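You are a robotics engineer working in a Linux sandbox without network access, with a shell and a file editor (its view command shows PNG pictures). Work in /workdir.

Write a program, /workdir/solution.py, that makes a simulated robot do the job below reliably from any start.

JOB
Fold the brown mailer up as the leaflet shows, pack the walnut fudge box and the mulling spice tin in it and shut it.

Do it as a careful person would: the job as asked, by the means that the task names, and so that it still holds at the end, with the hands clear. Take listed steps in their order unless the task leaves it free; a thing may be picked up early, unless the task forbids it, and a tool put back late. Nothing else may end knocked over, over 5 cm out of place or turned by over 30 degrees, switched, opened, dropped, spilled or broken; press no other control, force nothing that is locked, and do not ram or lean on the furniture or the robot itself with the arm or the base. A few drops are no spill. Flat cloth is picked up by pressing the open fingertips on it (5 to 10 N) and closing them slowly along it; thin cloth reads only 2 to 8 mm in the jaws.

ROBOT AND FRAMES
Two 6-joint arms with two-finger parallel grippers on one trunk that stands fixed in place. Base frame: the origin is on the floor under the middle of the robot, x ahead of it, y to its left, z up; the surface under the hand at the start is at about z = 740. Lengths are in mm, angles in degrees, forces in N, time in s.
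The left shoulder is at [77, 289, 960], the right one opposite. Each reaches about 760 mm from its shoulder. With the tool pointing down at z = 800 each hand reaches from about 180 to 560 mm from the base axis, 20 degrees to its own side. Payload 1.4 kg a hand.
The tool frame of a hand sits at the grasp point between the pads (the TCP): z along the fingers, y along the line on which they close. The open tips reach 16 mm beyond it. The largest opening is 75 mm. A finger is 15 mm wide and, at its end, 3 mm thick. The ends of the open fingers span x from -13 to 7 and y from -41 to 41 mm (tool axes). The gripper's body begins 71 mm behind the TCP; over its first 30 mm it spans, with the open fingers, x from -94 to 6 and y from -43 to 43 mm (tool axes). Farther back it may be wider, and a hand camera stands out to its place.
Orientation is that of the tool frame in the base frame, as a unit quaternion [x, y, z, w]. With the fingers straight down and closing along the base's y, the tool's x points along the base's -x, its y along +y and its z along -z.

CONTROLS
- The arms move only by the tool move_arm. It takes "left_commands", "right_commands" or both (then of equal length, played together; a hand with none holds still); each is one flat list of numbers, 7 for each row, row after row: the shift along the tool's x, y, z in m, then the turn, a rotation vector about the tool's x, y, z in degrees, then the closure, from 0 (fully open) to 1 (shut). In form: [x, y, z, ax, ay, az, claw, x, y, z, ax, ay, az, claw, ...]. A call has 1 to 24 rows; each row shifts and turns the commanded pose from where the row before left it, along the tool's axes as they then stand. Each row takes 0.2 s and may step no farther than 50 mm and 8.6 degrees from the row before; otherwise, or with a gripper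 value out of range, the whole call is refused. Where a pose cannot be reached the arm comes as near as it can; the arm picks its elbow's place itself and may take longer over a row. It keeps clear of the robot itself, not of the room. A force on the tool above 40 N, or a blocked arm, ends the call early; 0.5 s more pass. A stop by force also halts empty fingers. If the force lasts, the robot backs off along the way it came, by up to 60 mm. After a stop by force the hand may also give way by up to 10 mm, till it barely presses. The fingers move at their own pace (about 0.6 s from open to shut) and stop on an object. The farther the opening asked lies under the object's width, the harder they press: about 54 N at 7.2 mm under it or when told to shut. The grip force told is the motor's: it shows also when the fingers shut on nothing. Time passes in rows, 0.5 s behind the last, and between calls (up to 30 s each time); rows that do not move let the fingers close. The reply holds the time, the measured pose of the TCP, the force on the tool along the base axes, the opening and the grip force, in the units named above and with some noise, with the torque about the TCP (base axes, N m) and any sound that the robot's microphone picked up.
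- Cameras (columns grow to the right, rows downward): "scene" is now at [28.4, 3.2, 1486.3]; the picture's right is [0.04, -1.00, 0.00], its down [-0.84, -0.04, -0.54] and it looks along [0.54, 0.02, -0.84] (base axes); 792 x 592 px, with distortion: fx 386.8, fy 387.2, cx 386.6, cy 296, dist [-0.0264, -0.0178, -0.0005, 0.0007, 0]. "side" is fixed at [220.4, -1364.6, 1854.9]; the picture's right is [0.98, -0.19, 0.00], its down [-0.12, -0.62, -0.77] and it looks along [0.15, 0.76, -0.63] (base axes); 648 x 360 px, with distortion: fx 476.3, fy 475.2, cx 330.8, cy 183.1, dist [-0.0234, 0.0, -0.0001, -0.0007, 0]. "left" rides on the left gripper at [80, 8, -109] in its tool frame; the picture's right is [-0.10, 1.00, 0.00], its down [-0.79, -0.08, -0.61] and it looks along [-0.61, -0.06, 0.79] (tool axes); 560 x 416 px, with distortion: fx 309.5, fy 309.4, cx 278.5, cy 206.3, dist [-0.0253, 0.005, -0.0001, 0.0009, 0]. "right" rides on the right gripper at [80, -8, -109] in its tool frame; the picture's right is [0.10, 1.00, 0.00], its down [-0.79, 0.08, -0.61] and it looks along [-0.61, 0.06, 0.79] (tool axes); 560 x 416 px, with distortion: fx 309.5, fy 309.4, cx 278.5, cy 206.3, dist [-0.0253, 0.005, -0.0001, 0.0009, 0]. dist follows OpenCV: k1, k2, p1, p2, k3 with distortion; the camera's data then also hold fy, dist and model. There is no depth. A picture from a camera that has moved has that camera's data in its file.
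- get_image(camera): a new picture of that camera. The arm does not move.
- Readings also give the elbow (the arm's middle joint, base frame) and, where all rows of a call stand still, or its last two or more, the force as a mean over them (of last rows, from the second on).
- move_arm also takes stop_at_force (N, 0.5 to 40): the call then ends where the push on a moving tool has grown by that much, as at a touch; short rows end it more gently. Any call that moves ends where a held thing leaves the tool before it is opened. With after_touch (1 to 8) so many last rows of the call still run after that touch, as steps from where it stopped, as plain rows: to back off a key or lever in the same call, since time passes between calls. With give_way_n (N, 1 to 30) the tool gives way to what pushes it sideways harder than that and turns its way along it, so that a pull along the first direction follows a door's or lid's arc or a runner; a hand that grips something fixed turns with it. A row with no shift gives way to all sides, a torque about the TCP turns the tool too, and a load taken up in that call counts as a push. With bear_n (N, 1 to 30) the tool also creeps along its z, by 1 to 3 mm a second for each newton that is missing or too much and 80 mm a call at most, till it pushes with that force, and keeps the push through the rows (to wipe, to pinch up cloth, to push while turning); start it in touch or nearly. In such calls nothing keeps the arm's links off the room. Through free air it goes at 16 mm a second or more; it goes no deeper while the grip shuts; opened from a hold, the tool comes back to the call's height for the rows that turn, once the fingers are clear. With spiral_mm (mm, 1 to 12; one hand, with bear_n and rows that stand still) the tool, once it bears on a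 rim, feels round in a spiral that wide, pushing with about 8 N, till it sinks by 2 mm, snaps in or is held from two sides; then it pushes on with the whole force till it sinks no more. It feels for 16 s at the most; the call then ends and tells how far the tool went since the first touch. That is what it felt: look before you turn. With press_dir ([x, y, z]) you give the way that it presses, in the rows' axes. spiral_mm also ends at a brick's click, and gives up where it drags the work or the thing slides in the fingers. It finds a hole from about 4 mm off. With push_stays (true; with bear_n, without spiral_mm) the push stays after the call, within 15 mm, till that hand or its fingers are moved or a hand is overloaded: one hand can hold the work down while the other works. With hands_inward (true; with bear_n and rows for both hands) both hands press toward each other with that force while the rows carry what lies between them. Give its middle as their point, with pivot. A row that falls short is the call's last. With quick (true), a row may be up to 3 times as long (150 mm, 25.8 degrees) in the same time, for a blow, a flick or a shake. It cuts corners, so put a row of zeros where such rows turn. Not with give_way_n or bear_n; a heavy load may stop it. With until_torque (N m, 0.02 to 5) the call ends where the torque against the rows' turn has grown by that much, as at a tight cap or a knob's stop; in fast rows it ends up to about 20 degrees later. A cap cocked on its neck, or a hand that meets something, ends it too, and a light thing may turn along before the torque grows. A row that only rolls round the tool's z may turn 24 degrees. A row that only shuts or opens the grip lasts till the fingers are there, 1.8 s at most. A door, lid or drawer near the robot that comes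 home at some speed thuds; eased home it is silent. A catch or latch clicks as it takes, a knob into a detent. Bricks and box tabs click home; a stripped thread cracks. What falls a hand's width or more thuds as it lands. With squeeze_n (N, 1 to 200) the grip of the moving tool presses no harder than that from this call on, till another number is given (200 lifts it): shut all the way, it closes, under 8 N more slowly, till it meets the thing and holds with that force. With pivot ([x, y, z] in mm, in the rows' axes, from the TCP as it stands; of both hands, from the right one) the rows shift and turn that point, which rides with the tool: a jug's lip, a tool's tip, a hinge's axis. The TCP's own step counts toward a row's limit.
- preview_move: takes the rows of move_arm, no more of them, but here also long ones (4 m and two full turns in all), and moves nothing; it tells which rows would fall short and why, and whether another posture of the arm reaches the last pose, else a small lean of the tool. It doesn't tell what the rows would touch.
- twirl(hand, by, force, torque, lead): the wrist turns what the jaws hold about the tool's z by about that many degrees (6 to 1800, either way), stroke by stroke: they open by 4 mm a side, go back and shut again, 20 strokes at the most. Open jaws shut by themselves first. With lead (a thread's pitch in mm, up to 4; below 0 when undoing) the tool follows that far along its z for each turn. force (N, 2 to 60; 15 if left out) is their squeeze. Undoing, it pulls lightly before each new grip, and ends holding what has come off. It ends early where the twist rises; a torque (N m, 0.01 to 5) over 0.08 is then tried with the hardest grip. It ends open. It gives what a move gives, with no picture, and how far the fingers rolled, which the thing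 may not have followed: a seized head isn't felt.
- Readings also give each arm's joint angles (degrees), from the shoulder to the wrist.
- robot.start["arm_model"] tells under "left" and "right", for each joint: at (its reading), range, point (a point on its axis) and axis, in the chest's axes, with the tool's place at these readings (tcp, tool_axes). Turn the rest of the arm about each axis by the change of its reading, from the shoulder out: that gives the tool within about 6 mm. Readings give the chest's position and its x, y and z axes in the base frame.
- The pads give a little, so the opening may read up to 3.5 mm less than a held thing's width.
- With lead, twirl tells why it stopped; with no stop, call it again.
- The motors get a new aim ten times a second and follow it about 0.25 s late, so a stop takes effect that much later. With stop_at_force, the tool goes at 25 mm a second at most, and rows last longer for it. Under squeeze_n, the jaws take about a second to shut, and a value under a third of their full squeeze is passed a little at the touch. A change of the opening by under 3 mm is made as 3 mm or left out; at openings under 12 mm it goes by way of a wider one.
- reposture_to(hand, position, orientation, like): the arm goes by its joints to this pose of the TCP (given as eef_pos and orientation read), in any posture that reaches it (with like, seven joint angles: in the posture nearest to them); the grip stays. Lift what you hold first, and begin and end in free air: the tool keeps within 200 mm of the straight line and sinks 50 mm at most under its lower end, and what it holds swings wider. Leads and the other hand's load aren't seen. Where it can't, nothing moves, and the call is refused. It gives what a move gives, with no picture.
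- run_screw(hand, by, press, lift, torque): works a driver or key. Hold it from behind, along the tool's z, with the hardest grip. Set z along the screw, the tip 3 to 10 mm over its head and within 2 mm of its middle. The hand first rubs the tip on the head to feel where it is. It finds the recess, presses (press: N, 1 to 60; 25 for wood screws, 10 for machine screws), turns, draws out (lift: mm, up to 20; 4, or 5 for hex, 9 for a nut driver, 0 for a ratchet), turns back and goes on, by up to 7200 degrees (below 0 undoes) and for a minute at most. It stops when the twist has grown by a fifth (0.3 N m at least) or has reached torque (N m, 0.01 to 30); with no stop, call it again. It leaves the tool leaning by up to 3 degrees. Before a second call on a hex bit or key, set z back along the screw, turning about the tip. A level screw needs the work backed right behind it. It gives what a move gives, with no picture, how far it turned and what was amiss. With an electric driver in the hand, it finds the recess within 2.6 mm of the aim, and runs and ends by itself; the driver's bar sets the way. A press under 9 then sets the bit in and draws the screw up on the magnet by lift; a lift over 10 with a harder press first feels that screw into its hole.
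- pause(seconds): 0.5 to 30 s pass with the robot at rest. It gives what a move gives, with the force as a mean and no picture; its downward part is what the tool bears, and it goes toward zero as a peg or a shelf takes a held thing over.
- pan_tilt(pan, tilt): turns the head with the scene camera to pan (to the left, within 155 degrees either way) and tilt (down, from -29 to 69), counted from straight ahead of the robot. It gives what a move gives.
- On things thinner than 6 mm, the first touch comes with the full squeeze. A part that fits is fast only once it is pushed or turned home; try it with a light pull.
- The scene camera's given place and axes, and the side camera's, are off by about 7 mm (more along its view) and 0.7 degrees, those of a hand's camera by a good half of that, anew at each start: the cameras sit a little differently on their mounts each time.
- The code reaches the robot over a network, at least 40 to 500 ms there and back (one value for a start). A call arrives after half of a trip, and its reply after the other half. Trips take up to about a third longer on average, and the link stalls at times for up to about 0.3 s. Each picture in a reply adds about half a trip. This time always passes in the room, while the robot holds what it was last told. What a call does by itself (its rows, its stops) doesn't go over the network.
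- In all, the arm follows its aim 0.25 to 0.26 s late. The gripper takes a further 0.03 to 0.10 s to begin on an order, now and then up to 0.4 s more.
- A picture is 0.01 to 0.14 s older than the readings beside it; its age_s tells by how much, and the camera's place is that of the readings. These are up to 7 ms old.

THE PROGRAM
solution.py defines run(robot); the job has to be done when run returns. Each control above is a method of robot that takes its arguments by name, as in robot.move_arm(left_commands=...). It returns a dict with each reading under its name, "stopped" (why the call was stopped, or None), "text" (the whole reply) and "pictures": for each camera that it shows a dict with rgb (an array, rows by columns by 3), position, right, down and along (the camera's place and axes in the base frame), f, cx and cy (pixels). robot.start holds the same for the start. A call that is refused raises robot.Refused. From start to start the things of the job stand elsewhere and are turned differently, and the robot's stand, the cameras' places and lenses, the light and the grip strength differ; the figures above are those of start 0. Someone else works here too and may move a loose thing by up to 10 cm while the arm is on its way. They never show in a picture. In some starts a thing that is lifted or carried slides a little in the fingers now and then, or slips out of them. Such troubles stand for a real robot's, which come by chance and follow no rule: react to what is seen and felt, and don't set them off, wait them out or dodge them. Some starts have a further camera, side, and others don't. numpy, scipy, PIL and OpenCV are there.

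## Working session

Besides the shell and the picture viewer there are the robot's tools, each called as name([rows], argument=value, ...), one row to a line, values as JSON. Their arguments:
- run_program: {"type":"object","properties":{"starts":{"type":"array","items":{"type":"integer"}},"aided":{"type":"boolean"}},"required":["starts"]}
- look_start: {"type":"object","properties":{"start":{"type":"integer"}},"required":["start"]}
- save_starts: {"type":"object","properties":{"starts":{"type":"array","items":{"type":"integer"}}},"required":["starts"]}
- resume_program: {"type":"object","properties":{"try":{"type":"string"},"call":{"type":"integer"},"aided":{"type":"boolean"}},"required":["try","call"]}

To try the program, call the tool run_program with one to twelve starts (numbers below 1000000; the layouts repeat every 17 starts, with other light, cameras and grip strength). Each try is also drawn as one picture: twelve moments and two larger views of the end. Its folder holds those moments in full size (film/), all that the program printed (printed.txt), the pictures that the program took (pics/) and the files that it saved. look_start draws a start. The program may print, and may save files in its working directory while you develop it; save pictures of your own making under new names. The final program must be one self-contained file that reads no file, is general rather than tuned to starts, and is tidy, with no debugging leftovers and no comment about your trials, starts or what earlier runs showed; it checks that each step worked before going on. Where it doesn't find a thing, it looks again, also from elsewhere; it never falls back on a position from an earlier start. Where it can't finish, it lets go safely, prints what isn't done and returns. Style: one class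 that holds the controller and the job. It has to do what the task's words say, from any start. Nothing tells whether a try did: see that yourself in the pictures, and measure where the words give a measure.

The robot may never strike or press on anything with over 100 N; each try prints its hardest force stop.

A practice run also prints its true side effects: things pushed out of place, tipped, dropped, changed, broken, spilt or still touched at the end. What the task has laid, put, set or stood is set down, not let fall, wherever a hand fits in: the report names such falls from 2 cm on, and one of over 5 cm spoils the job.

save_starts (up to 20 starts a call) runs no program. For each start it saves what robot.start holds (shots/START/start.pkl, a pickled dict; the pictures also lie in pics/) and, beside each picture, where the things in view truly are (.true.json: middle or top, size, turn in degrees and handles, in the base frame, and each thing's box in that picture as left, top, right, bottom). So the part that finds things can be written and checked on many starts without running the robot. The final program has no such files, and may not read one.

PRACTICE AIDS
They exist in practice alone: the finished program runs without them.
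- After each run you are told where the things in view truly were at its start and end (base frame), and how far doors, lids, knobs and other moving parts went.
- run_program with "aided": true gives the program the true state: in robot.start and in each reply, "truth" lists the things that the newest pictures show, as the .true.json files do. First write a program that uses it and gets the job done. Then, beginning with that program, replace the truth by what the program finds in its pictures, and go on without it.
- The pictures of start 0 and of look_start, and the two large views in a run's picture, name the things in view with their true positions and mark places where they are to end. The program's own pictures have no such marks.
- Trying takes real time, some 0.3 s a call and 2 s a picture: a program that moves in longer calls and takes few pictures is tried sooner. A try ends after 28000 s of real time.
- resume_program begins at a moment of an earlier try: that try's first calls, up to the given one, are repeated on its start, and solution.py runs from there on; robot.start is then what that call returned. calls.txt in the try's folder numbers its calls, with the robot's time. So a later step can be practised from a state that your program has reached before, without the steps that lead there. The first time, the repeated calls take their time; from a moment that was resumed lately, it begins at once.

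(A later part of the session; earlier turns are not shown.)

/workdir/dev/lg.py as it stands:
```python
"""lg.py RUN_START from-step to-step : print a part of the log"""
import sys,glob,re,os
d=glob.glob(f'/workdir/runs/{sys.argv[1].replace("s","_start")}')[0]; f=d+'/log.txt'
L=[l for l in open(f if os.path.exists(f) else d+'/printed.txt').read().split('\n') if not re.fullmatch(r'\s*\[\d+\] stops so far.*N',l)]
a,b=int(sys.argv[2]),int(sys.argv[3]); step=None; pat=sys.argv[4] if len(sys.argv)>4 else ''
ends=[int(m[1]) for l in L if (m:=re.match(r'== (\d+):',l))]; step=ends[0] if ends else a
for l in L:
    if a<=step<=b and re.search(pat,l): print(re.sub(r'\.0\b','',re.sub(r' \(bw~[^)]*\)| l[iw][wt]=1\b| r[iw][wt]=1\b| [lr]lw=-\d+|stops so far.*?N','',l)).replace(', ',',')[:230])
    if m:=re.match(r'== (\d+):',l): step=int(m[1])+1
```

run_program(starts=[17,18,19,20,21,23,24,25], aided=true)

```text
start 17: the program ran to its end; ended at 1127 s after 565 calls; force stops 0; side effects: none; picture: runs/071_start17/film.png
truly, at the start (base frame, mm): brown mailer middle [371.0, -37.0, 741.0], turned -75.0 degrees; walnut fudge box middle [422.0, 274.0, 750.0], turned -93.0 degrees; brown mailer inside top [375.0, -36.0, 743.0], turned -75.0 degrees; mulling spice tin middle [411.0, -343.0, 749.0], turned -93.0 degrees; brown mailer left outer wall middle [338.0, 89.0, 741.0], turned to -0.0 degrees (shut 90.0, open 0.0); brown mailer left wall top middle [329.0, 123.0, 741.0], turned to 0.0 degrees (shut 90.0, open 0.0); brown mailer right front ear middle [315.0, -177.0, 741.0], turned to -0.0 degrees (shut 90.0, open 0.0); brown mailer right outer wall middle [404.0, -163.0, 741.0], turned to -0.0 degrees (shut 90.0, open 0.0); brown mailer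 left inner wall middle [320.0, 156.0, 741.0], turned to 0.0 degrees (shut 90.0, open 0.0); brown mailer right wall top middle [413.0, -196.0, 741.0], turned to 0.0 degrees (shut 90.0, open 0.0); brown mailer left front ear middle [254.0, 58.0, 741.0], turned to -0.0 degrees (shut 90.0, open 0.0); brown mailer right inner wall middle [422.0, -229.0, 741.0], turned to 0.0 degrees (shut 90.0, open 0.0); brown mailer left back ear middle [426.0, 103.0, 741.0], turned to 0.0 degrees (shut 90.0, open 0.0); brown mailer front wall middle [284.0, -60.0, 741.0], turned to 0.0 degrees (shut 90.0, open 0.0); brown mailer right back ear middle [488.0, -131.0, 741.0], turned to 0.0 degrees (shut 90.0, open 0.0); brown mailer back wall middle [458.0, -14.0, 741.0], turned to -0.0 degrees (shut 90.0, open 0.0)
truly, at the end (base frame, mm): brown mailer middle [350.0, 332.0, 741.0], turned -23.0 degrees; walnut fudge box middle [326.0, 360.0, 753.0], turned -24.0 degrees; brown mailer inside top [352.0, 336.0, 743.0], turned -23.0 degrees; mulling spice tin middle [318.0, 367.0, 772.0], turned -23.0 degrees; brown mailer left lid wing middle [284.0, 393.0, 860.0], turned to 94.7 degrees (shut 90.0, open 0.0); brown mailer tuck flap middle [358.0, 349.0, 919.0], turned to 82.3 degrees (shut 90.0, open 0.0); brown mailer lid middle [372.0, 381.0, 862.0], turned to 7.0 degrees (shut 90.0, open 0.0); brown mailer left wall top middle [263.0, 370.0, 804.0], turned to 91.0 degrees (shut 90.0, open 0.0); brown mailer left back ear middle [276.0, 400.0, 772.0], turned to 89.5 degrees (shut 90.0, open 0.0); brown mailer left outer wall middle [260.0, 371.0, 773.0], turned to 89.6 degrees (shut 90.0, open 0.0); brown mailer left inner wall middle [266.0, 368.0, 773.0], turned to 88.4 degrees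 (shut 90.0, open 0.0); brown mailer left front ear middle [250.0, 339.0, 772.0], turned to 89.5 degrees (shut 90.0, open 0.0); brown mailer back wall middle [374.0, 386.0, 773.0], turned to 89.3 degrees (shut 90.0, open 0.0); brown mailer right lid wing middle [449.0, 323.0, 860.0], turned to 72.3 degrees (shut 90.0, open 0.0); brown mailer front wall middle [327.0, 278.0, 773.0], turned to 89.5 degrees (shut 90.0, open 0.0); brown mailer right wall top middle [438.0, 294.0, 804.0], turned to 93.9 degrees (shut 90.0, open 0.0)
truly, parts that move: brown mailer left outer wall turns from 90 (shut) to 0 (open) degrees: -0 at the start, -1.1 to 90.4 on the way, 89.6 at the end; brown mailer left wall top turns from 90 (shut) to 0 (open) degrees: 0 at the start, 0 to 98.7 on the way, 91 at the end; brown mailer right front ear turns from 90 (shut) to 0 (open) degrees: -0 at the start, -9.5 to 157.6 on the way, 89.5 at the end; brown mailer right outer wall turns from 90 (shut) to 0 (open) degrees: -0 at the start, -0.3 to 90.5 on the way, 89.6 at the end; brown mailer left inner wall turns from 90 (shut) to 0 (open) degrees: 0 at the start, 0 to 100 on the way, 88.4 at the end; brown mailer right wall top turns from 90 (shut) to 0 (open) degrees: 0 at the start, 0 to 95.3 on the way, 93.9 at the end; brown mailer left front ear turns from 90 (shut) to 0 (open) degrees: -0 at the start, -15.3 to 159.4 on the way, 89.5 at the end; brown mailer right inner wall turns from 90 (shut) to 0 (open) degrees: 0 at the start, 0 to 111.9 on the way, 85.5 at the end
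LOG 16:2 done 16 t 1127.3

start 18: the program ran to its end; ended at 1073 s after 580 calls; force stops 0; side effects: none; picture: runs/071_start18/film.png
truly, at the start (base frame, mm): brown mailer middle [370.0, 121.0, 741.0], turned -83.0 degrees; walnut fudge box middle [399.0, 478.0, 750.0], turned -88.0 degrees; brown mailer inside top [374.0, 121.0, 743.0], turned -83.0 degrees; mulling spice tin middle [443.0, -190.0, 749.0], turned -102.0 degrees; brown mailer right front ear middle [297.0, -10.0, 741.0], turned to -0.0 degrees (shut 90.0, open 0.0); brown mailer right wall top middle [391.0, -43.0, 741.0], turned to 0.0 degrees (shut 90.0, open 0.0); brown mailer right outer wall middle [387.0, -8.0, 741.0], turned to -0.0 degrees (shut 90.0, open 0.0); brown mailer right inner wall middle [395.0, -77.0, 741.0], turned to 0.0 degrees (shut 90.0, open 0.0); brown mailer left inner wall middle [345.0, 319.0, 741.0], turned to 0.0 degrees (shut 90.0, open 0.0); brown mailer left wall top middle [350.0, 285.0, 741.0], turned to 0.0 degrees (shut 90.0, open 0.0); brown mailer left outer wall middle [354.0, 250.0, 741.0], turned to -0.0 degrees (shut 90.0, open 0.0); brown mailer front wall middle [281.0, 110.0, 741.0], turned to 0.0 degrees (shut 90.0, open 0.0); brown mailer left front ear middle [267.0, 230.0, 741.0], turned to -0.0 degrees (shut 90.0, open 0.0); brown mailer left back ear middle [444.0, 252.0, 741.0], turned to 0.0 degrees (shut 90.0, open 0.0); brown mailer right back ear middle [474.0, 12.0, 741.0], turned to 0.0 degrees (shut 90.0, open 0.0); brown mailer left lid wing middle [535.0, 253.0, 741.0], turned to 0.0 degrees (shut 90.0, open 0.0)
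truly, at the end (base frame, mm): brown mailer middle [398.0, -15.0, 741.0], turned -93.0 degrees; walnut fudge box middle [406.0, -9.0, 753.0], turned 87.0 degrees; brown mailer inside top [402.0, -15.0, 743.0], turned -93.0 degrees; mulling spice tin middle [406.0, -16.0, 772.0], turned -91.0 degrees; brown mailer right wall top middle [393.0, -110.0, 804.0], turned to 93.7 degrees (shut 90.0, open 0.0); teal t-shirt middle [606.0, -429.0, 774.0], its own corners (two of the hem, then the upper outer ends) [[607.0, -498.0, 742.0], [607.0, -441.0, 741.0], [700.0, -401.0, 741.0], [525.0, -488.0, 745.0]], the middle of its top edge [612.0, -338.0, 741.0], 21% lying open; brown mailer right front ear middle [360.0, -108.0, 772.0], turned to 89.6 degrees (shut 90.0, open 0.0); brown mailer right outer wall middle [393.0, -113.0, 773.0], turned to 89.6 degrees (shut 90.0, open 0.0); brown mailer left wall top middle [404.0, 80.0, 805.0], turned to 88.7 degrees (shut 90.0, open 0.0); brown mailer left front ear middle [371.0, 82.0, 772.0], turned to 89.5 degrees (shut 90.0, open 0.0); brown mailer right inner wall middle [393.0, -106.0, 773.0], turned to 85.7 degrees (shut 90.0, open 0.0); brown mailer right lid wing middle [394.0, -99.0, 779.0], turned to 96.8 degrees (shut 90.0, open 0.0); brown mailer left outer wall middle [404.0, 84.0, 773.0], turned to 89.6 degrees (shut 90.0, open 0.0); brown mailer right back ear middle [425.0, -112.0, 771.0], turned to 89.5 degrees (shut 90.0, open 0.0); brown mailer left inner wall middle [404.0, 77.0, 774.0], turned to 90.6 degrees (shut 90.0, open 0.0); brown mailer left lid wing middle [404.0, 69.0, 779.0], turned to 97.9 degrees (shut 90.0, open 0.0)
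truly, parts that move: brown mailer right front ear turns from 90 (shut) to 0 (open) degrees: -0 at the start, -11.7 to 163.5 on the way, 89.6 at the end; brown mailer right wall top turns from 90 (shut) to 0 (open) degrees: 0 at the start, 0 to 94.9 on the way, 93.7 at the end; brown mailer right outer wall turns from 90 (shut) to 0 (open) degrees: -0 at the start, -1.1 to 90.5 on the way, 89.6 at the end; brown mailer right inner wall turns from 90 (shut) to 0 (open) degrees: 0 at the start, 0 to 110.1 on the way, 85.7 at the end; brown mailer left inner wall turns from 90 (shut) to 0 (open) degrees: 0 at the start, 0 to 106 on the way, 90.6 at the end; brown mailer left wall top turns from 90 (shut) to 0 (open) degrees: 0 at the start, 0 to 99.4 on the way, 88.7 at the end; brown mailer left outer wall turns from 90 (shut) to 0 (open) degrees: -0 at the start, -5 to 90.4 on the way, 89.6 at the end; brown mailer front wall turns from 90 (shut) to 0 (open) degrees: 0 at the start, 0 to 141.9 on the way, 89.4 at the end
LOG 17:3 done 17 t 1073.0

start 19: the program ran to its end; ended at 942 s after 529 calls; force stops 0; side effects: none; picture: runs/071_start19/film.png
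truly, at the start (base frame, mm): brown mailer middle [407.0, 55.0, 741.0], turned -110.0 degrees; walnut fudge box middle [489.0, 379.0, 750.0], turned -78.0 degrees; brown mailer inside top [411.0, 54.0, 743.0], turned -110.0 degrees; mulling spice tin middle [482.0, -251.0, 749.0], turned -80.0 degrees; brown mailer front wall middle [322.0, 86.0, 741.0], turned to 0.0 degrees (shut 90.0, open 0.0); brown mailer left front ear middle [365.0, 200.0, 741.0], turned to -0.0 degrees (shut 90.0, open 0.0); brown mailer left outer wall middle [452.0, 177.0, 741.0], turned to -0.0 degrees (shut 90.0, open 0.0); brown mailer left wall top middle [464.0, 210.0, 741.0], turned to 0.0 degrees (shut 90.0, open 0.0); brown mailer right front ear middle [281.0, -28.0, 741.0], turned to -0.0 degrees (shut 90.0, open 0.0); brown mailer left inner wall middle [476.0, 242.0, 741.0], turned to 0.0 degrees (shut 90.0, open 0.0); brown mailer right outer wall middle [362.0, -67.0, 741.0], turned to -0.0 degrees (shut 90.0, open 0.0); brown mailer left back ear middle [533.0, 138.0, 741.0], turned to 0.0 degrees (shut 90.0, open 0.0); brown mailer back wall middle [492.0, 24.0, 741.0], turned to -0.0 degrees (shut 90.0, open 0.0); teal t-shirt middle [656.0, -529.0, 774.0], its own corners (two of the hem, then the upper outer ends) [[656.0, -598.0, 742.0], [657.0, -541.0, 741.0], [750.0, -501.0, 741.0], [575.0, -588.0, 745.0]], the middle of its top edge [662.0, -438.0, 741.0], 21% lying open; brown mailer right wall top middle [350.0, -99.0, 741.0], turned to 0.0 degrees (shut 90.0, open 0.0); brown mailer right back ear middle [449.0, -89.0, 741.0], turned to 0.0 degrees (shut 90.0, open 0.0)
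truly, at the end (base frame, mm): brown mailer middle [401.0, -3.0, 741.0], turned -90.0 degrees; walnut fudge box middle [411.0, 0.0, 753.0], turned -89.0 degrees; brown mailer inside top [405.0, -3.0, 743.0], turned -90.0 degrees; mulling spice tin middle [410.0, -3.0, 772.0], turned 88.0 degrees; brown mailer right wall top middle [401.0, -98.0, 805.0], turned to 85.3 degrees (shut 90.0, open 0.0); brown mailer right front ear middle [368.0, -98.0, 772.0], turned to 89.5 degrees (shut 90.0, open 0.0); brown mailer left wall top middle [402.0, 92.0, 804.0], turned to 92.8 degrees (shut 90.0, open 0.0); brown mailer right outer wall middle [401.0, -101.0, 773.0], turned to 89.6 degrees (shut 90.0, open 0.0); brown mailer left front ear middle [369.0, 92.0, 772.0], turned to 89.5 degrees (shut 90.0, open 0.0); brown mailer right inner wall middle [401.0, -94.0, 774.0], turned to 94.0 degrees (shut 90.0, open 0.0); brown mailer left outer wall middle [402.0, 96.0, 773.0], turned to 89.6 degrees (shut 90.0, open 0.0); brown mailer right lid wing middle [402.0, -88.0, 779.0], turned to 95.5 degrees (shut 90.0, open 0.0); brown mailer right back ear middle [433.0, -98.0, 771.0], turned to 89.5 degrees (shut 90.0, open 0.0); brown mailer left inner wall middle [402.0, 89.0, 773.0], turned to 86.6 degrees (shut 90.0, open 0.0); brown mailer left lid wing middle [402.0, 82.0, 779.0], turned to 95.5 degrees (shut 90.0, open 0.0); brown mailer left back ear middle [434.0, 92.0, 771.0], turned to 89.5 degrees (shut 90.0, open 0.0)
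truly, parts that move: brown mailer front wall turns from 90 (shut) to 0 (open) degrees: 0 at the start, 0 to 140.3 on the way, 89.2 at the end; brown mailer left front ear turns from 90 (shut) to 0 (open) degrees: -0 at the start, -11.2 to 157 on the way, 89.5 at the end; brown mailer left outer wall turns from 90 (shut) to 0 (open) degrees: -0 at the start, -0 to 90.4 on the way, 89.6 at the end; brown mailer left wall top turns from 90 (shut) to 0 (open) degrees: 0 at the start, 0 to 99.2 on the way, 92.8 at the end; brown mailer right front ear turns from 90 (shut) to 0 (open) degrees: -0 at the start, -8.3 to 159.3 on the way, 89.5 at the end; brown mailer left inner wall turns from 90 (shut) to 0 (open) degrees: 0 at the start, 0 to 107.6 on the way, 86.6 at the end; brown mailer right outer wall turns from 90 (shut) to 0 (open) degrees: -0 at the start, -1.1 to 90.5 on the way, 89.6 at the end; brown mailer left back ear turns from 90 (shut) to 0 (open) degrees: 0 at the start, -1.8 to 151.9 on the way, 89.5 at the end
LOG  done 17 t 941.8

start 20: the program ran to its end; ended at 1146 s after 548 calls; force stops 0; side effects: none; picture: runs/071_start20/film.png
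truly, at the start (base frame, mm): brown mailer middle [419.0, -17.0, 741.0], turned -72.0 degrees; walnut fudge box middle [482.0, 275.0, 750.0], turned -78.0 degrees; brown mailer inside top [423.0, -16.0, 743.0], turned -72.0 degrees; mulling spice tin middle [489.0, -351.0, 749.0], turned -96.0 degrees; brown mailer right front ear middle [372.0, -160.0, 741.0], turned to -0.0 degrees (shut 90.0, open 0.0); brown mailer front wall middle [333.0, -45.0, 741.0], turned to 0.0 degrees (shut 90.0, open 0.0); brown mailer right outer wall middle [460.0, -140.0, 741.0], turned to -0.0 degrees (shut 90.0, open 0.0); brown mailer left front ear middle [296.0, 70.0, 741.0], turned to -0.0 degrees (shut 90.0, open 0.0); brown mailer right wall top middle [471.0, -173.0, 741.0], turned to 0.0 degrees (shut 90.0, open 0.0); brown mailer left outer wall middle [378.0, 107.0, 741.0], turned to -0.0 degrees (shut 90.0, open 0.0); brown mailer right inner wall middle [481.0, -206.0, 741.0], turned to 0.0 degrees (shut 90.0, open 0.0); brown mailer left wall top middle [367.0, 140.0, 741.0], turned to 0.0 degrees (shut 90.0, open 0.0); brown mailer left inner wall middle [357.0, 172.0, 741.0], turned to 0.0 degrees (shut 90.0, open 0.0); brown mailer right back ear middle [542.0, -104.0, 741.0], turned to 0.0 degrees (shut 90.0, open 0.0); brown mailer back wall middle [505.0, 11.0, 741.0], turned to -0.0 degrees (shut 90.0, open 0.0); brown mailer left back ear middle [466.0, 126.0, 741.0], turned to 0.0 degrees (shut 90.0, open 0.0)
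truly, at the end (base frame, mm): brown mailer middle [398.0, -4.0, 741.0], turned -90.0 degrees; walnut fudge box middle [408.0, -1.0, 753.0], turned 91.0 degrees; brown mailer inside top [402.0, -4.0, 743.0], turned -90.0 degrees; mulling spice tin middle [409.0, -6.0, 772.0], turned -90.0 degrees; brown mailer left wall top middle [397.0, 91.0, 804.0], turned to 93.0 degrees (shut 90.0, open 0.0); brown mailer left front ear middle [364.0, 91.0, 772.0], turned to 89.5 degrees (shut 90.0, open 0.0); brown mailer left outer wall middle [397.0, 94.0, 773.0], turned to 89.6 degrees (shut 90.0, open 0.0); brown mailer right wall top middle [399.0, -99.0, 805.0], turned to 89.3 degrees (shut 90.0, open 0.0); brown mailer left inner wall middle [397.0, 87.0, 773.0], turned to 86.3 degrees (shut 90.0, open 0.0); brown mailer right front ear middle [366.0, -100.0, 772.0], turned to 89.5 degrees (shut 90.0, open 0.0); brown mailer left lid wing middle [398.0, 78.0, 779.0], turned to 101.0 degrees (shut 90.0, open 0.0); brown mailer right outer wall middle [399.0, -103.0, 773.0], turned to 89.6 degrees (shut 90.0, open 0.0); brown mailer left back ear middle [429.0, 91.0, 771.0], turned to 89.5 degrees (shut 90.0, open 0.0); brown mailer right inner wall middle [399.0, -96.0, 774.0], turned to 90.1 degrees (shut 90.0, open 0.0); brown mailer right lid wing middle [399.0, -88.0, 779.0], turned to 97.1 degrees (shut 90.0, open 0.0); brown mailer right back ear middle [431.0, -99.0, 771.0], turned to 89.5 degrees (shut 90.0, open 0.0)
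truly, parts that move: brown mailer right front ear turns from 90 (shut) to 0 (open) degrees: -0 at the start, -9.1 to 161.5 on the way, 89.5 at the end; brown mailer front wall turns from 90 (shut) to 0 (open) degrees: 0 at the start, 0 to 140.7 on the way, 89.2 at the end; brown mailer right outer wall turns from 90 (shut) to 0 (open) degrees: -0 at the start, -0.3 to 90.6 on the way, 89.6 at the end; brown mailer left front ear turns from 90 (shut) to 0 (open) degrees: -0 at the start, -11.1 to 156.6 on the way, 89.5 at the end; brown mailer right wall top turns from 90 (shut) to 0 (open) degrees: 0 at the start, 0 to 89.8 on the way, 89.3 at the end; brown mailer left outer wall turns from 90 (shut) to 0 (open) degrees: -0 at the start, -0 to 90.4 on the way, 89.6 at the end; brown mailer right inner wall turns from 90 (shut) to 0 (open) degrees: 0 at the start, 0 to 110.2 on the way, 90.1 at the end; brown mailer left wall top turns from 90 (shut) to 0 (open) degrees: 0 at the start, 0 to 99.1 on the way, 93 at the end
LOG 3:2 done 17 t 1145.8

start 21: the program ran to its end; ended at 949 s after 531 calls; force stops 0; side effects: none; picture: runs/071_start21/film.png
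truly, at the start (base frame, mm): brown mailer middle [272.0, -24.0, 741.0], turned -107.0 degrees; walnut fudge box middle [328.0, 281.0, 750.0], turned -102.0 degrees; brown mailer inside top [276.0, -25.0, 743.0], turned -107.0 degrees; mulling spice tin middle [344.0, -349.0, 749.0], turned -73.0 degrees; brown mailer right back ear middle [324.0, -165.0, 741.0], turned to 0.0 degrees (shut 90.0, open 0.0); brown mailer right lid wing middle [414.0, -181.0, 741.0], turned to 0.0 degrees (shut 90.0, open 0.0); brown mailer right outer wall middle [236.0, -148.0, 741.0], turned to -0.0 degrees (shut 90.0, open 0.0); brown mailer right wall top middle [226.0, -182.0, 741.0], turned to 0.0 degrees (shut 90.0, open 0.0); brown mailer back wall middle [359.0, -49.0, 741.0], turned to -0.0 degrees (shut 90.0, open 0.0); brown mailer right inner wall middle [216.0, -215.0, 741.0], turned to 0.0 degrees (shut 90.0, open 0.0); brown mailer lid middle [445.0, -75.0, 741.0], turned to -0.0 degrees (shut 90.0, open 0.0); brown mailer left front ear middle [221.0, 118.0, 741.0], turned to -0.0 degrees (shut 90.0, open 0.0); brown mailer left outer wall middle [309.0, 101.0, 741.0], turned to -0.0 degrees (shut 90.0, open 0.0); brown mailer left wall top middle [319.0, 134.0, 741.0], turned to 0.0 degrees (shut 90.0, open 0.0); brown mailer front wall middle [186.0, 2.0, 741.0], turned to 0.0 degrees (shut 90.0, open 0.0); brown mailer left inner wall middle [329.0, 167.0, 741.0], turned to 0.0 degrees (shut 90.0, open 0.0)
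truly, at the end (base frame, mm): brown mailer middle [399.0, -3.0, 741.0], turned -89.0 degrees; walnut fudge box middle [409.0, -1.0, 753.0], turned 92.0 degrees; brown mailer inside top [403.0, -3.0, 743.0], turned -89.0 degrees; teal t-shirt middle [506.0, -629.0, 774.0], its own corners (two of the hem, then the upper outer ends) [[506.0, -698.0, 742.0], [507.0, -641.0, 741.0], [600.0, -601.0, 741.0], [425.0, -688.0, 745.0]], the middle of its top edge [512.0, -538.0, 741.0], 21% lying open; brown mailer left wall top middle [398.0, 92.0, 804.0], turned to 93.0 degrees (shut 90.0, open 0.0); brown mailer left front ear middle [365.0, 92.0, 772.0], turned to 89.5 degrees (shut 90.0, open 0.0); brown mailer left outer wall middle [398.0, 95.0, 773.0], turned to 89.6 degrees (shut 90.0, open 0.0); brown mailer right wall top middle [400.0, -98.0, 804.0], turned to 93.0 degrees (shut 90.0, open 0.0); brown mailer left inner wall middle [399.0, 88.0, 773.0], turned to 86.4 degrees (shut 90.0, open 0.0); brown mailer right front ear middle [367.0, -99.0, 772.0], turned to 89.5 degrees (shut 90.0, open 0.0); brown mailer left lid wing middle [399.0, 82.0, 779.0], turned to 94.8 degrees (shut 90.0, open 0.0); brown mailer right outer wall middle [400.0, -102.0, 773.0], turned to 89.6 degrees (shut 90.0, open 0.0); brown mailer left back ear middle [431.0, 92.0, 771.0], turned to 89.5 degrees (shut 90.0, open 0.0); brown mailer right inner wall middle [400.0, -95.0, 773.0], turned to 86.3 degrees (shut 90.0, open 0.0); brown mailer right lid wing middle [401.0, -88.0, 779.0], turned to 95.5 degrees (shut 90.0, open 0.0)
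truly, parts that move: brown mailer right back ear turns from 90 (shut) to 0 (open) degrees: 0 at the start, -4.3 to 155.4 on the way, 89.5 at the end; brown mailer right lid wing turns from 90 (shut) to 0 (open) degrees: 0 at the start, -26.4 to 161.4 on the way, 95.5 at the end; brown mailer right outer wall turns from 90 (shut) to 0 (open) degrees: -0 at the start, -0.4 to 90.5 on the way, 89.6 at the end; brown mailer right wall top turns from 90 (shut) to 0 (open) degrees: 0 at the start, 0 to 94.2 on the way, 93 at the end; brown mailer back wall turns from 90 (shut) to 0 (open) degrees: -0 at the start, -0 to 128.5 on the way, 91.2 at the end; brown mailer right inner wall turns from 90 (shut) to 0 (open) degrees: 0 at the start, 0 to 111 on the way, 86.3 at the end; brown mailer lid turns from 90 (shut) to 0 (open) degrees: -0 at the start, -5.3 to 91.1 on the way, 91.1 at the end; brown mailer left front ear turns from 90 (shut) to 0 (open) degrees: -0 at the start, -10.2 to 158.6 on the way, 89.5 at the end
LOG  done 17 t 949.2

start 23: the program ran to its end; ended at 964 s after 546 calls; force stops 0; side effects: none; picture: runs/071_start23/film.png
truly, at the start (base frame, mm): brown mailer middle [427.0, 8.0, 741.0], turned -85.0 degrees; walnut fudge box middle [492.0, 307.0, 750.0], turned -92.0 degrees; brown mailer inside top [431.0, 9.0, 743.0], turned -85.0 degrees; mulling spice tin middle [454.0, -302.0, 749.0], turned -99.0 degrees; brown mailer right front ear middle [348.0, -120.0, 741.0], turned to -0.0 degrees (shut 90.0, open 0.0); brown mailer front wall middle [337.0, 1.0, 741.0], turned to 0.0 degrees (shut 90.0, open 0.0); brown mailer right outer wall middle [438.0, -121.0, 741.0], turned to -0.0 degrees (shut 90.0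, open 0.0); brown mailer right wall top middle [440.0, -156.0, 741.0], turned to 0.0 degrees (shut 90.0, open 0.0); brown mailer right inner wall middle [443.0, -190.0, 741.0], turned to 0.0 degrees (shut 90.0, open 0.0); brown mailer left front ear middle [329.0, 122.0, 741.0], turned to -0.0 degrees (shut 90.0, open 0.0); brown mailer right back ear middle [526.0, -105.0, 741.0], turned to 0.0 degrees (shut 90.0, open 0.0); brown mailer left outer wall middle [417.0, 138.0, 741.0], turned to -0.0 degrees (shut 90.0, open 0.0); brown mailer left wall top middle [414.0, 173.0, 741.0], turned to 0.0 degrees (shut 90.0, open 0.0); brown mailer back wall middle [518.0, 15.0, 741.0], turned to -0.0 degrees (shut 90.0, open 0.0); brown mailer left inner wall middle [411.0, 207.0, 741.0], turned to 0.0 degrees (shut 90.0, open 0.0); brown mailer left back ear middle [506.0, 136.0, 741.0], turned to 0.0 degrees (shut 90.0, open 0.0)
truly, at the end (base frame, mm): brown mailer middle [399.0, -4.0, 741.0], turned -92.0 degrees; walnut fudge box middle [407.0, -1.0, 753.0], turned -91.0 degrees; brown mailer inside top [403.0, -4.0, 743.0], turned -92.0 degrees; mulling spice tin middle [406.0, -6.0, 772.0], turned -90.0 degrees; brown mailer left wall top middle [402.0, 91.0, 804.0], turned to 92.8 degrees (shut 90.0, open 0.0); brown mailer right wall top middle [396.0, -99.0, 804.0], turned to 93.5 degrees (shut 90.0, open 0.0); brown mailer left front ear middle [368.0, 92.0, 772.0], turned to 89.5 degrees (shut 90.0, open 0.0); brown mailer right front ear middle [363.0, -98.0, 772.0], turned to 89.5 degrees (shut 90.0, open 0.0); brown mailer left outer wall middle [402.0, 94.0, 773.0], turned to 89.6 degrees (shut 90.0, open 0.0); brown mailer right outer wall middle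 [396.0, -103.0, 773.0], turned to 89.6 degrees (shut 90.0, open 0.0); brown mailer left inner wall middle [401.0, 87.0, 773.0], turned to 86.6 degrees (shut 90.0, open 0.0); brown mailer right inner wall middle [396.0, -96.0, 773.0], turned to 85.8 degrees (shut 90.0, open 0.0); brown mailer left lid wing middle [402.0, 80.0, 779.0], turned to 97.9 degrees (shut 90.0, open 0.0); brown mailer right lid wing middle [397.0, -89.0, 779.0], turned to 95.9 degrees (shut 90.0, open 0.0); brown mailer left back ear middle [434.0, 90.0, 771.0], turned to 89.5 degrees (shut 90.0, open 0.0); brown mailer right back ear middle [428.0, -100.0, 771.0], turned to 89.5 degrees (shut 90.0, open 0.0)
truly, parts that move: brown mailer right front ear turns from 90 (shut) to 0 (open) degrees: -0 at the start, -6.9 to 160.9 on the way, 89.5 at the end; brown mailer front wall turns from 90 (shut) to 0 (open) degrees: 0 at the start, 0 to 139.6 on the way, 89.2 at the end; brown mailer right outer wall turns from 90 (shut) to 0 (open) degrees: -0 at the start, -0.6 to 90.5 on the way, 89.6 at the end; brown mailer right wall top turns from 90 (shut) to 0 (open) degrees: 0 at the start, 0 to 94.6 on the way, 93.5 at the end; brown mailer right inner wall turns from 90 (shut) to 0 (open) degrees: 0 at the start, 0 to 111.3 on the way, 85.8 at the end; brown mailer left front ear turns from 90 (shut) to 0 (open) degrees: -0 at the start, -9.5 to 155 on the way, 89.5 at the end; brown mailer right back ear turns from 90 (shut) to 0 (open) degrees: 0 at the start, -1.6 to 155.3 on the way, 89.5 at the end; brown mailer left outer wall turns from 90 (shut) to 0 (open) degrees: -0 at the start, -2 to 90.4 on the way, 89.6 at the end
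LOG 13:2 done 17 t 964.1

start 24: the program ran to its end; ended at 1066 s after 531 calls; force stops 0; side effects: none; picture: runs/071_start24/film.png
truly, at the start (base frame, mm): brown mailer middle [393.0, 77.0, 741.0], turned -70.0 degrees; walnut fudge box middle [396.0, 364.0, 750.0], turned -81.0 degrees; brown mailer inside top [397.0, 78.0, 743.0], turned -70.0 degrees; mulling spice tin middle [415.0, -250.0, 749.0], turned -60.0 degrees; brown mailer right front ear middle [351.0, -68.0, 741.0], turned to -0.0 degrees (shut 90.0, open 0.0); brown mailer right outer wall middle [438.0, -45.0, 741.0], turned to -0.0 degrees (shut 90.0, open 0.0); brown mailer left wall top middle [336.0, 232.0, 741.0], turned to 0.0 degrees (shut 90.0, open 0.0); brown mailer right wall top middle [450.0, -78.0, 741.0], turned to 0.0 degrees (shut 90.0, open 0.0); brown mailer left outer wall middle [348.0, 199.0, 741.0], turned to -0.0 degrees (shut 90.0, open 0.0); brown mailer left inner wall middle [324.0, 264.0, 741.0], turned to 0.0 degrees (shut 90.0, open 0.0); brown mailer right inner wall middle [462.0, -110.0, 741.0], turned to 0.0 degrees (shut 90.0, open 0.0); brown mailer front wall middle [308.0, 46.0, 741.0], turned to 0.0 degrees (shut 90.0, open 0.0); brown mailer left front ear middle [267.0, 160.0, 741.0], turned to -0.0 degrees (shut 90.0, open 0.0); brown mailer left back ear middle [435.0, 221.0, 741.0], turned to 0.0 degrees (shut 90.0, open 0.0); brown mailer right back ear middle [518.0, -6.0, 741.0], turned to 0.0 degrees (shut 90.0, open 0.0); brown mailer back wall middle [478.0, 108.0, 741.0], turned to -0.0 degrees (shut 90.0, open 0.0)
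truly, at the end (base frame, mm): brown mailer middle [406.0, -9.0, 741.0], turned -91.0 degrees; walnut fudge box middle [416.0, -7.0, 753.0], turned -90.0 degrees; mulling spice tin middle [415.0, -10.0, 772.0], turned 89.0 degrees; teal t-shirt middle [607.0, -529.0, 774.0], its own corners (two of the hem, then the upper outer ends) [[607.0, -598.0, 742.0], [607.0, -541.0, 741.0], [701.0, -500.0, 741.0], [525.0, -588.0, 745.0]], the middle of its top edge [612.0, -438.0, 741.0], 21% lying open; brown mailer left wall top middle [408.0, 87.0, 804.0], turned to 92.8 degrees (shut 90.0, open 0.0); brown mailer right wall top middle [403.0, -104.0, 804.0], turned to 93.7 degrees (shut 90.0, open 0.0); brown mailer left front ear middle [375.0, 87.0, 772.0], turned to 89.5 degrees (shut 90.0, open 0.0); brown mailer right front ear middle [370.0, -103.0, 772.0], turned to 89.5 degrees (shut 90.0, open 0.0); brown mailer left outer wall middle [408.0, 90.0, 773.0], turned to 89.6 degrees (shut 90.0, open 0.0); brown mailer right outer wall middle [403.0, -107.0, 773.0], turned to 89.6 degrees (shut 90.0, open 0.0); brown mailer left inner wall middle [408.0, 83.0, 773.0], turned to 86.5 degrees (shut 90.0, open 0.0); brown mailer right inner wall middle [403.0, -100.0, 773.0], turned to 85.6 degrees (shut 90.0, open 0.0); brown mailer left lid wing middle [408.0, 75.0, 779.0], turned to 97.3 degrees (shut 90.0, open 0.0); brown mailer right lid wing middle [404.0, -93.0, 779.0], turned to 96.2 degrees (shut 90.0, open 0.0); brown mailer right back ear middle [435.0, -105.0, 771.0], turned to 89.5 degrees (shut 90.0, open 0.0); brown mailer left back ear middle [440.0, 86.0, 771.0], turned to 89.5 degrees (shut 90.0, open 0.0)
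truly, parts that move: brown mailer right front ear turns from 90 (shut) to 0 (open) degrees: -0 at the start, -8.4 to 159.5 on the way, 89.5 at the end; brown mailer right outer wall turns from 90 (shut) to 0 (open) degrees: -0 at the start, -1.1 to 90.4 on the way, 89.6 at the end; brown mailer left wall top turns from 90 (shut) to 0 (open) degrees: 0 at the start, 0 to 99.1 on the way, 92.8 at the end; brown mailer right wall top turns from 90 (shut) to 0 (open) degrees: 0 at the start, 0 to 94.8 on the way, 93.7 at the end; brown mailer left outer wall turns from 90 (shut) to 0 (open) degrees: -0 at the start, -0 to 90.4 on the way, 89.6 at the end; brown mailer left inner wall turns from 90 (shut) to 0 (open) degrees: 0 at the start, 0 to 106.8 on the way, 86.5 at the end; brown mailer right inner wall turns from 90 (shut) to 0 (open) degrees: 0 at the start, 0 to 111.1 on the way, 85.6 at the end; brown mailer front wall turns from 90 (shut) to 0 (open) degrees: 0 at the start, 0 to 140.3 on the way, 89.2 at the end
LOG  done 17 t 1065.6

start 25: the program ran to its end; ended at 958 s after 541 calls; force stops 0; side effects: none; picture: runs/071_start25/film.png
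truly, at the start (base frame, mm): brown mailer middle [320.0, 95.0, 741.0], turned -61.0 degrees; walnut fudge box middle [373.0, 409.0, 750.0], turned -83.0 degrees; brown mailer inside top [324.0, 97.0, 743.0], turned -61.0 degrees; mulling spice tin middle [393.0, -192.0, 749.0], turned -68.0 degrees; brown mailer right front ear middle [302.0, -55.0, 741.0], turned to -0.0 degrees (shut 90.0, open 0.0); brown mailer left back ear middle [339.0, 244.0, 741.0], turned to 0.0 degrees (shut 90.0, open 0.0); brown mailer left outer wall middle [257.0, 208.0, 741.0], turned to -0.0 degrees (shut 90.0, open 0.0); brown mailer left wall top middle [240.0, 239.0, 741.0], turned to 0.0 degrees (shut 90.0, open 0.0); brown mailer left inner wall middle [223.0, 268.0, 741.0], turned to 0.0 degrees (shut 90.0, open 0.0); brown mailer front wall middle [242.0, 51.0, 741.0], turned to 0.0 degrees (shut 90.0, open 0.0); brown mailer right outer wall middle [384.0, -19.0, 741.0], turned to -0.0 degrees (shut 90.0, open 0.0); brown mailer left lid wing middle [424.0, 279.0, 741.0], turned to 0.0 degrees (shut 90.0, open 0.0); brown mailer right wall top middle [401.0, -49.0, 741.0], turned to 0.0 degrees (shut 90.0, open 0.0); brown mailer back wall middle [399.0, 139.0, 741.0], turned to -0.0 degrees (shut 90.0, open 0.0); brown mailer right inner wall middle [418.0, -79.0, 741.0], turned to 0.0 degrees (shut 90.0, open 0.0); brown mailer left front ear middle [183.0, 157.0, 741.0], turned to -0.0 degrees (shut 90.0, open 0.0)
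truly, at the end (base frame, mm): brown mailer middle [394.0, -9.0, 741.0], turned -91.0 degrees; walnut fudge box middle [406.0, -8.0, 753.0], turned -93.0 degrees; mulling spice tin middle [405.0, -10.0, 772.0], turned 89.0 degrees; teal t-shirt middle [556.0, -479.0, 774.0], its own corners (two of the hem, then the upper outer ends) [[556.0, -548.0, 742.0], [557.0, -491.0, 741.0], [650.0, -451.0, 741.0], [475.0, -538.0, 745.0]], the middle of its top edge [562.0, -388.0, 741.0], 21% lying open; brown mailer right wall top middle [392.0, -105.0, 804.0], turned to 92.8 degrees (shut 90.0, open 0.0); brown mailer left wall top middle [396.0, 86.0, 804.0], turned to 92.9 degrees (shut 90.0, open 0.0); brown mailer right front ear middle [359.0, -104.0, 772.0], turned to 89.5 degrees (shut 90.0, open 0.0); brown mailer left front ear middle [363.0, 86.0, 772.0], turned to 89.5 degrees (shut 90.0, open 0.0); brown mailer right outer wall middle [392.0, -108.0, 773.0], turned to 89.6 degrees (shut 90.0, open 0.0); brown mailer left outer wall middle [396.0, 89.0, 773.0], turned to 89.6 degrees (shut 90.0, open 0.0); brown mailer right inner wall middle [392.0, -101.0, 773.0], turned to 86.6 degrees (shut 90.0, open 0.0); brown mailer right lid wing middle [393.0, -94.0, 779.0], turned to 96.6 degrees (shut 90.0, open 0.0); brown mailer left inner wall middle [396.0, 82.0, 773.0], turned to 86.5 degrees (shut 90.0, open 0.0); brown mailer left lid wing middle [397.0, 75.0, 779.0], turned to 97.2 degrees (shut 90.0, open 0.0); brown mailer left back ear middle [428.0, 85.0, 771.0], turned to 89.5 degrees (shut 90.0, open 0.0)
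truly, parts that move: brown mailer right front ear turns from 90 (shut) to 0 (open) degrees: -0 at the start, -8.8 to 159.3 on the way, 89.5 at the end; brown mailer left back ear turns from 90 (shut) to 0 (open) degrees: 0 at the start, 0 to 150.2 on the way, 89.5 at the end; brown mailer left outer wall turns from 90 (shut) to 0 (open) degrees: -0 at the start, -1.9 to 90.4 on the way, 89.6 at the end; brown mailer left wall top turns from 90 (shut) to 0 (open) degrees: 0 at the start, 0 to 99.4 on the way, 92.9 at the end; brown mailer left inner wall turns from 90 (shut) to 0 (open) degrees: 0 at the start, 0 to 104.2 on the way, 86.5 at the end; brown mailer front wall turns from 90 (shut) to 0 (open) degrees: 0 at the start, 0 to 140.5 on the way, 89.2 at the end; brown mailer right outer wall turns from 90 (shut) to 0 (open) degrees: -0 at the start, -0 to 90.4 on the way, 89.6 at the end; brown mailer left lid wing turns from 90 (shut) to 0 (open) degrees: 0 at the start, -17.5 to 164.4 on the way, 97.2 at the end
LOG 4:2 done 17 t 958.3
```

```bash
cd /workdir; cp -r src src_071; python3 dev/lg.py 071s17 14 17 | cut -c1-210
```

```text
## fold the tuck flap
   steady w=2.8 share 0.80 shift [-0.3  0.8  0.1] off[ 1.1 -2.  -0.9]
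441 round box[438,-66,1,0] | l[84,59,203.8]/[37,60,203.8] F[1,-1,0] w44 g0
442 clamped lid=-2 | l[61,59,203] F[-1,-1,1] w2 g28
443 rolled 96 bw=86 lid=-11 tf=111 | l[69,59,173.2] F[-4,4,4] w2 g28 r[-58,-51,39.4] F[0,1,10] w3 g33
446 loose bw=89 lid=-0 tf=66 | l[48,62,206.1]/[32,62,166.8] F[0,0,-1] w40 g0
456 true  survey 0.88 off[ 1.7 -1.  -0.6] tuck=66
== 14: call 457 t=879.1 cpu=39
## fold the left wing
   steady w=2.8 share 0.75 shift [ 0.6 -5.8 -0.4] off[ 2.  -1.6 -0.4]
471 wing box[397,3,1,0] llw=164 lid=-5 | l[48,42,118.7] F[-2,1,1] w0 g42
473 loose llw=98 | l[27,171,134.1] F[0,0,-1] w0 g41
481 true  survey 0.95 off[ 1.7 -0.5 -1.1] wingL=96
== 15: call 482 t=934.6 cpu=41
## fold the right wing
   steady w=2.8 share 0.82 shift [-0.5  0.6  0.2] off[ 2.2 -0.9 -1. ]
494 wing box[403,14,7,0] lid=12 rlw=58 | r[50,-82,117.4] F[1,-11,1] w0 g42
496 loose box[388,3,-2,0] llw=95 lid=6 rlw=32 | r[36,-173,134.1] F[0,0,-1] w0 g41
504 true box[392,3,0,0] survey 0.94 off[ 2.2 -1.1 -1.3] lid=12 wingR=20
   steady w=2.8 share 0.84 shift [-0.2  0.6 -0. ] off[ 2.1 -0.5 -1.3]
516 wing box[393,5,0,0] lid=-12 rlw=124 | r[29,-48,111.7] F[-2,-1,0] w0 g41
518 loose rlw=73 | r[7,-176,123.8] F[0,0,-2] w0 g42
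526 true  survey 0.95 off[ 2.3 -1.6 -0.5] wingR=96
== 16: call 527 t=1042 cpu=47
## shut the lid
532 top lid=-1 | r[-8,-95,66.2]/[-8,-106,58.4] F[1,-1,19] w11 g5
537 25/82 bw=91 lid=19 tf=92 | l[57,-33,172]/[-17,-32,160.5] F[2,-1,3] w72 g0 r[-8,-94,66]/[-9,-105,58.2] F[-1,-1,20] w11 g5
538 42/103 tf=121 | l[25,-36,146.5]/[-20,-36,130.9] F[4,-1,6] w46 g2 r[-9,-94,65.9]/[-9,-105,58] F[-1,-3,19] w11 g5
539 48/112 lid=22 tf=132 | l[25,-37,140.2]/[-14,-38,122.9] F[2,0,8] w40 g3 r[-9,-94,66]/[-9,-105,58.1] F[-2,-1,18] w11 g5
540 63/114 tf=136 | l[32,-42,128.1]/[-10,-43,105] F[3,0,10] w45 g7 r[-9,-94,66]/[-9,-105,58.1] F[-1,-1,17] w11 g5
541 68/112 tf=140 | l[34,-42,127.6]/[-6,-44,101.9] F[6,2,13] w45 g8 r[-9,-95,65.9]/[-9,-105,58] F[-1,-2,18] w11 g5
  [542] stopped in row 4 (left hand): the held thing left the tool
543 77/102 box[385,5,4,0] rlw=75 | l[31,-48,114.1]/[-7,-47,96.2] F[7,5,14] w40 g9 r[-8,-94,65.6]/[-9,-104,57.7] F[0,-1,21] w11 g5
544 83 tf=122 | l[33,-48,104.7]/[-18,-45,89.5] F[7,0,13] w51 g13 r[-8,-94,65.7]/[-9,-105,57.6] F[0,0,20] w11 g6
545 shut  | l[30,-50,99.9]/[-20,-47,83.6] F[14,1,23] w51 g12 r[-8,-94,65.5]/[-9,-104,57.7] F[0,-1,18] w11 g5
549 off box[363,1,-2,0] lid=19 rlw=73 tf=126 | l[36,-47,105.5]/[-15,-46,93.7] F[6,1,14] w51 g9
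  [550] stopped in row 3 (left hand): the held thing left the tool
555 true box[272,394,91,13] lid=1 tf=120 survey 0.26 off[-336.    19.2  -91.8] lid=90 tuck=90
555 true  survey 0.24 off[-846.5   35.3  -91.9]
560 true  survey 0.05 off[-404.6    4.1  -66.9]
560 true  survey 0.16 off[-327.    36.6  -87.8]
565 true box[350,332,67,0] lid=7 tf=82 survey 0.27 off[-408.6  -50.2  -67. ]
565 true  survey 0.28 off[-408.6  -50.2  -67. ]
STUCK the mailer is not in sight
LOG 1:1 2:1 3:1 4:1 5:1 6:1 7:1 8:1 9:1 10:1 11:1 12:1 13:1 14:1 15:1 16:2 t 1127.3
```

```bash
cd /workdir; python3 dev/lg.py 071s18 17 17 | cut -c1-190; for s in 19 20 21 23 24 25; do echo "-- $s"; python3 dev/lg.py 071s$s 17 17 | grep -v "top\|==\|##" | sed 's/|.*//' | tr '\n' ';' | cut -c1-520; echo; done
```

```text
## shut the lid
502 top lid=-1 | r[-7,-92,65.4]/[-7,-102,57.8] F[1,-1,21] w11 g5
507 25/82 lid=14 tf=96 | l[58,-29,170.9]/[-16,-30,160] F[2,-2,2] w73 g0 r[-7,-92,65.8]/[-7,-102,58] F[0,-1,19] w11 g5
508 42/103 lid=11 tf=93 | l[42,-32,159.8]/[-13,-32,137.1] F[-2,8,16] w57 g53 r[-7,-93,65.5]/[-8,-103,58] F[1,-4,21] w10 g4
shut the lid: the fingers have slipped off the tuck flap
   drift left [-20.1,0.4,2.2,1.1,-6.2,0.8] left 0.7
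   drift right [-3.5,2.9,26.6,-8.8,0.5,-0] left 1.3
519 true box[393,-16,-2,0] riw=88 survey 0.94 off[3.3 1.4 1.4] lid=10
   lid 10 [464167. 470072. 360392. 548492. 542505. 516425. 510060. 506327. 476661. 473867. 468057.]
   lid 1.1
529 top lid=3 rwt=94 tf=67 | r[-6,-91,65.1]/[-5,-102,57.7] F[2,-1,19] w10 g5
534 25/82 lid=17 tf=95 | l[61,-29,170.1]/[-16,-30,158.5] F[2,-1,2] w75 g0 r[-4,-91,65.6]/[-4,-101,58] F[0,-2,20] w10 g6
  [535] stopped in row 9 (left hand): the held thing left the tool
536 42/103 lid=31 riw=86 tf=116 | l[16,-32,137.1]/[-28,-33,124.1] F[0,2,3] w43 g2 r[-6,-93,64.9]/[-6,-103,57.4] F[0,0,20] w10 g6
  [537] stopped in row 3 (left hand): the held thing left the tool
538 48/112 box[395,-14,-2,0] lid=46 | l[6,-31,121.6]/[-35,-33,107.8] F[-2,0,3] w41 g1 r[-6,-93,64.7]/[-6,-103,57.2] F[1,-1,22] w10 g6
539 63/114 box[398,-15,-3,0] bw=87 lid=68 | l[-4,-32,97.9]/[-40,-33,84.7] F[-4,0,6] w36 g8 r[-6,-92,65]/[-6,-102,57.5] F[-1,0,22] w10 g6
540 68/112 tf=112 | l[0,-31,91.3]/[-44,-33,73.5] F[-3,0,5] w45 g3 r[-6,-92,65]/[-6,-102,57.5] F[0,0,20] w10 g7
541 77/102 bw=90 lid=73 tf=116 | l[-5,-33,86.2]/[-46,-34,73.5] F[-3,1,4] w41 g8 r[-7,-91,65]/[-7,-101,57.5] F[2,0,18] w10 g6
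542 83 lid=83 tf=96 | l[-17,-26,74.8]/[-71,-28,71] F[0,1,2] w51 g0 r[-7,-91,65]/[-7,-101,57.5] F[2,0,19] w10 g6
543 shut lid=91 tf=88 | l[-34,-23,63.7]/[-87,-26,62.2] F[1,-1,8] w51 g1 r[-7,-91,65]/[-7,-101,57.5] F[2,0,20] w10 g6
547 off  | l[-37,-27,77.6]/[-91,-30,77] F[0,1,-2] w51 g0
   drift left [2.5,-1.3,-2,0.2,0.3,0] left 0.6
   drift right [-0.7,-1.5,5.9,-1,-0.3,0.1] left 1.2
552 true  survey 0.89 off[3.4 2.1 0.6] lid=50
   lid 90 [ 83204. 430663. 461374. 331743. 213487. 158780. 137385. 122568.  95126.  89728.  85436.]
   lid 82.5
562 top  | r[-5,-92,65.8]/[-5,-102,58.4] F[1,0,20] w10 g5
564 83  | l[-25,-23,93.2]/[-78,-23,91.4] F[-2,0,0] w50 g0 r[-5,-91,65.9]/[-5,-102,58.5] F[1,-1,19] w10 g6
565 shut  | l[-42,-14,62.6]/[-94,-15,63.1] F[-3,3,10] w50 g0 r[-5,-92,65.7]/[-5,-102,58.5] F[0,-1,19] w10 g5
569 off  | l[-37,-22,76.4]/[-90,-23,76.2] F[1,0,-1] w50 g0
574 true  survey 0.87 off[3.7 2.  0.7]
   lid 90 [ 81878. 414817. 445123. 328625. 203219. 157352. 134857. 120637.  91426.  88350.  84078.]
   lid 85.4
== 17: call 580 t=1073 cpu=55
-- 19
506 25/82 bw=91 lid=20 tf=93 ;507 42/103 lid=32 tf=113 ;508 48/112 lid=35 tf=125 ;509 63/114 lid=46 tf=132 ;510 68/112 lid=52 tf=130 ;512 77/102 box[401,-3,0,0] lid=64 tf=134 ;513 83 lid=82 tf=96 ;514 shut lid=91 tf=88 ;518 off  ;523 true  survey 0.84 off[ 2.5  1.  -0.1] lid=50;   lid 90 [101497. 478213. 467293. 325468. 224543. 188392. 165309. 145073. 112616. 108287. 103973.];   lid 90;

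-- 20
526 25/82 bw=91 lid=25 tf=87 ;527 42/103 lid=33 tf=113 ;528 48/112 lid=42 tf=115 ;529 63/114 lid=62 ;530 68/112 lid=68 ;531 77/102 bw=89 lid=73 ;532 83 bw=91 lid=83 tf=96 ;533 shut lid=91 tf=88 ;537 off  ;   drift left [2.6,1.8,-0.5,-0,-0,-0.3] left 0.8;542 true  survey 0.91 off[ 2.8 -0.5 -0.1] lid=50;   lid 90 [ 94408. 475876. 471857. 321379. 218408. 189574. 156909. 135856. 105018. 100986.  97028.];   lid 90;

-- 21
   drift left [1.4,-2.6,1.5,0.3,0.1,0] left 0.9;508 25/82 bw=91 lid=20 tf=90 ;509 42/103 lid=28 tf=115 ;510 48/112 lid=32 tf=124 ;511 63/114 lid=46 tf=131 ;512 68/112 lid=52 ;514 77/102 box[399,-3,1,0] lid=67 ;515 83 lid=84 tf=95 ;516 shut lid=91 tf=88 ;520 off  ;   drift left [-2.7,1.5,0.5,-0.2,-0.9,-0] left 0.7;   drift right [0.1,-1.1,6.2,-1.6,0.2,-0.1] left 0.7;525 true  survey 0.91 off[ 0.8 -1.9 -1. ] lid=50;   lid 90 [231981. 492945. 618868. 532194. 395587. 337274. 297481. 274507. 242581. 238749. 234468.];   

-- 23
   drift right [-0.4,-0.1,3.2,0.1,-0,0.1] left 0.8;522 25/82 bw=91 lid=15 tf=95 ;523 42/103 lid=29 tf=116 ;525 48/112 lid=41 ;526 63/114 bw=89 lid=62 ;527 68/112 box[397,-5,-2,0] lid=69 tf=109 ;529 77/102 box[399,-4,-2,0] bw=91 lid=76 riw=86 rwt=94 tf=112 ;530 83 lid=83 tf=96 ;531 shut lid=91 tf=88 ;535 off  ;   drift right [-1.1,0.2,3.6,-0.8,0.3,0.1] left 1.2;540 true  survey 0.93 off[ 1.8 -0.4  0.2] lid=50;   lid 90 [ 65410. 422288. 453376. 329108. 211139. 155010. 127845. 105670.  76862.  71547.  67772.];   lid 8

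-- 24
507 25/82 lid=19 tf=92 ;508 42/103 lid=28 tf=116 ;510 48/112 lid=45 ;511 63/114 box[404,-9,-1,0] lid=66 tf=112 ;512 68/112 lid=69 ;514 77/102 box[406,-9,-1,0] lid=74 tf=115 ;515 83 lid=83 tf=96 ;516 shut lid=91 tf=88 ;520 off  ;   drift right [-1.7,-0.2,3.1,-1,-0.4,-0.3] left 0.8;525 true  survey 0.91 off[ 0.8  1.  -0.7] lid=50;   lid 90 [ 75767. 480671. 466136. 333216. 218563. 171126. 140941. 117680.  84559.  81466.  77054.];   lid 85.4;

-- 25
519 25/82 bw=91 lid=20 tf=92 ;520 42/103 lid=27 tf=116 ;521 48/112 lid=40 ;522 63/114 lid=60 ;523 68/112 lid=64 ;524 77/102 lid=71 ;525 83 lid=81 tf=97 ;526 shut lid=91 tf=88 ;530 off  ;535 true  survey 0.84 off[2.2 1.1 0.5] lid=50;   lid 90 [ 80758. 498938. 497554. 348074. 211273. 161881. 139202. 121039.  87804.  86055.  82184.];   lid 90;
```

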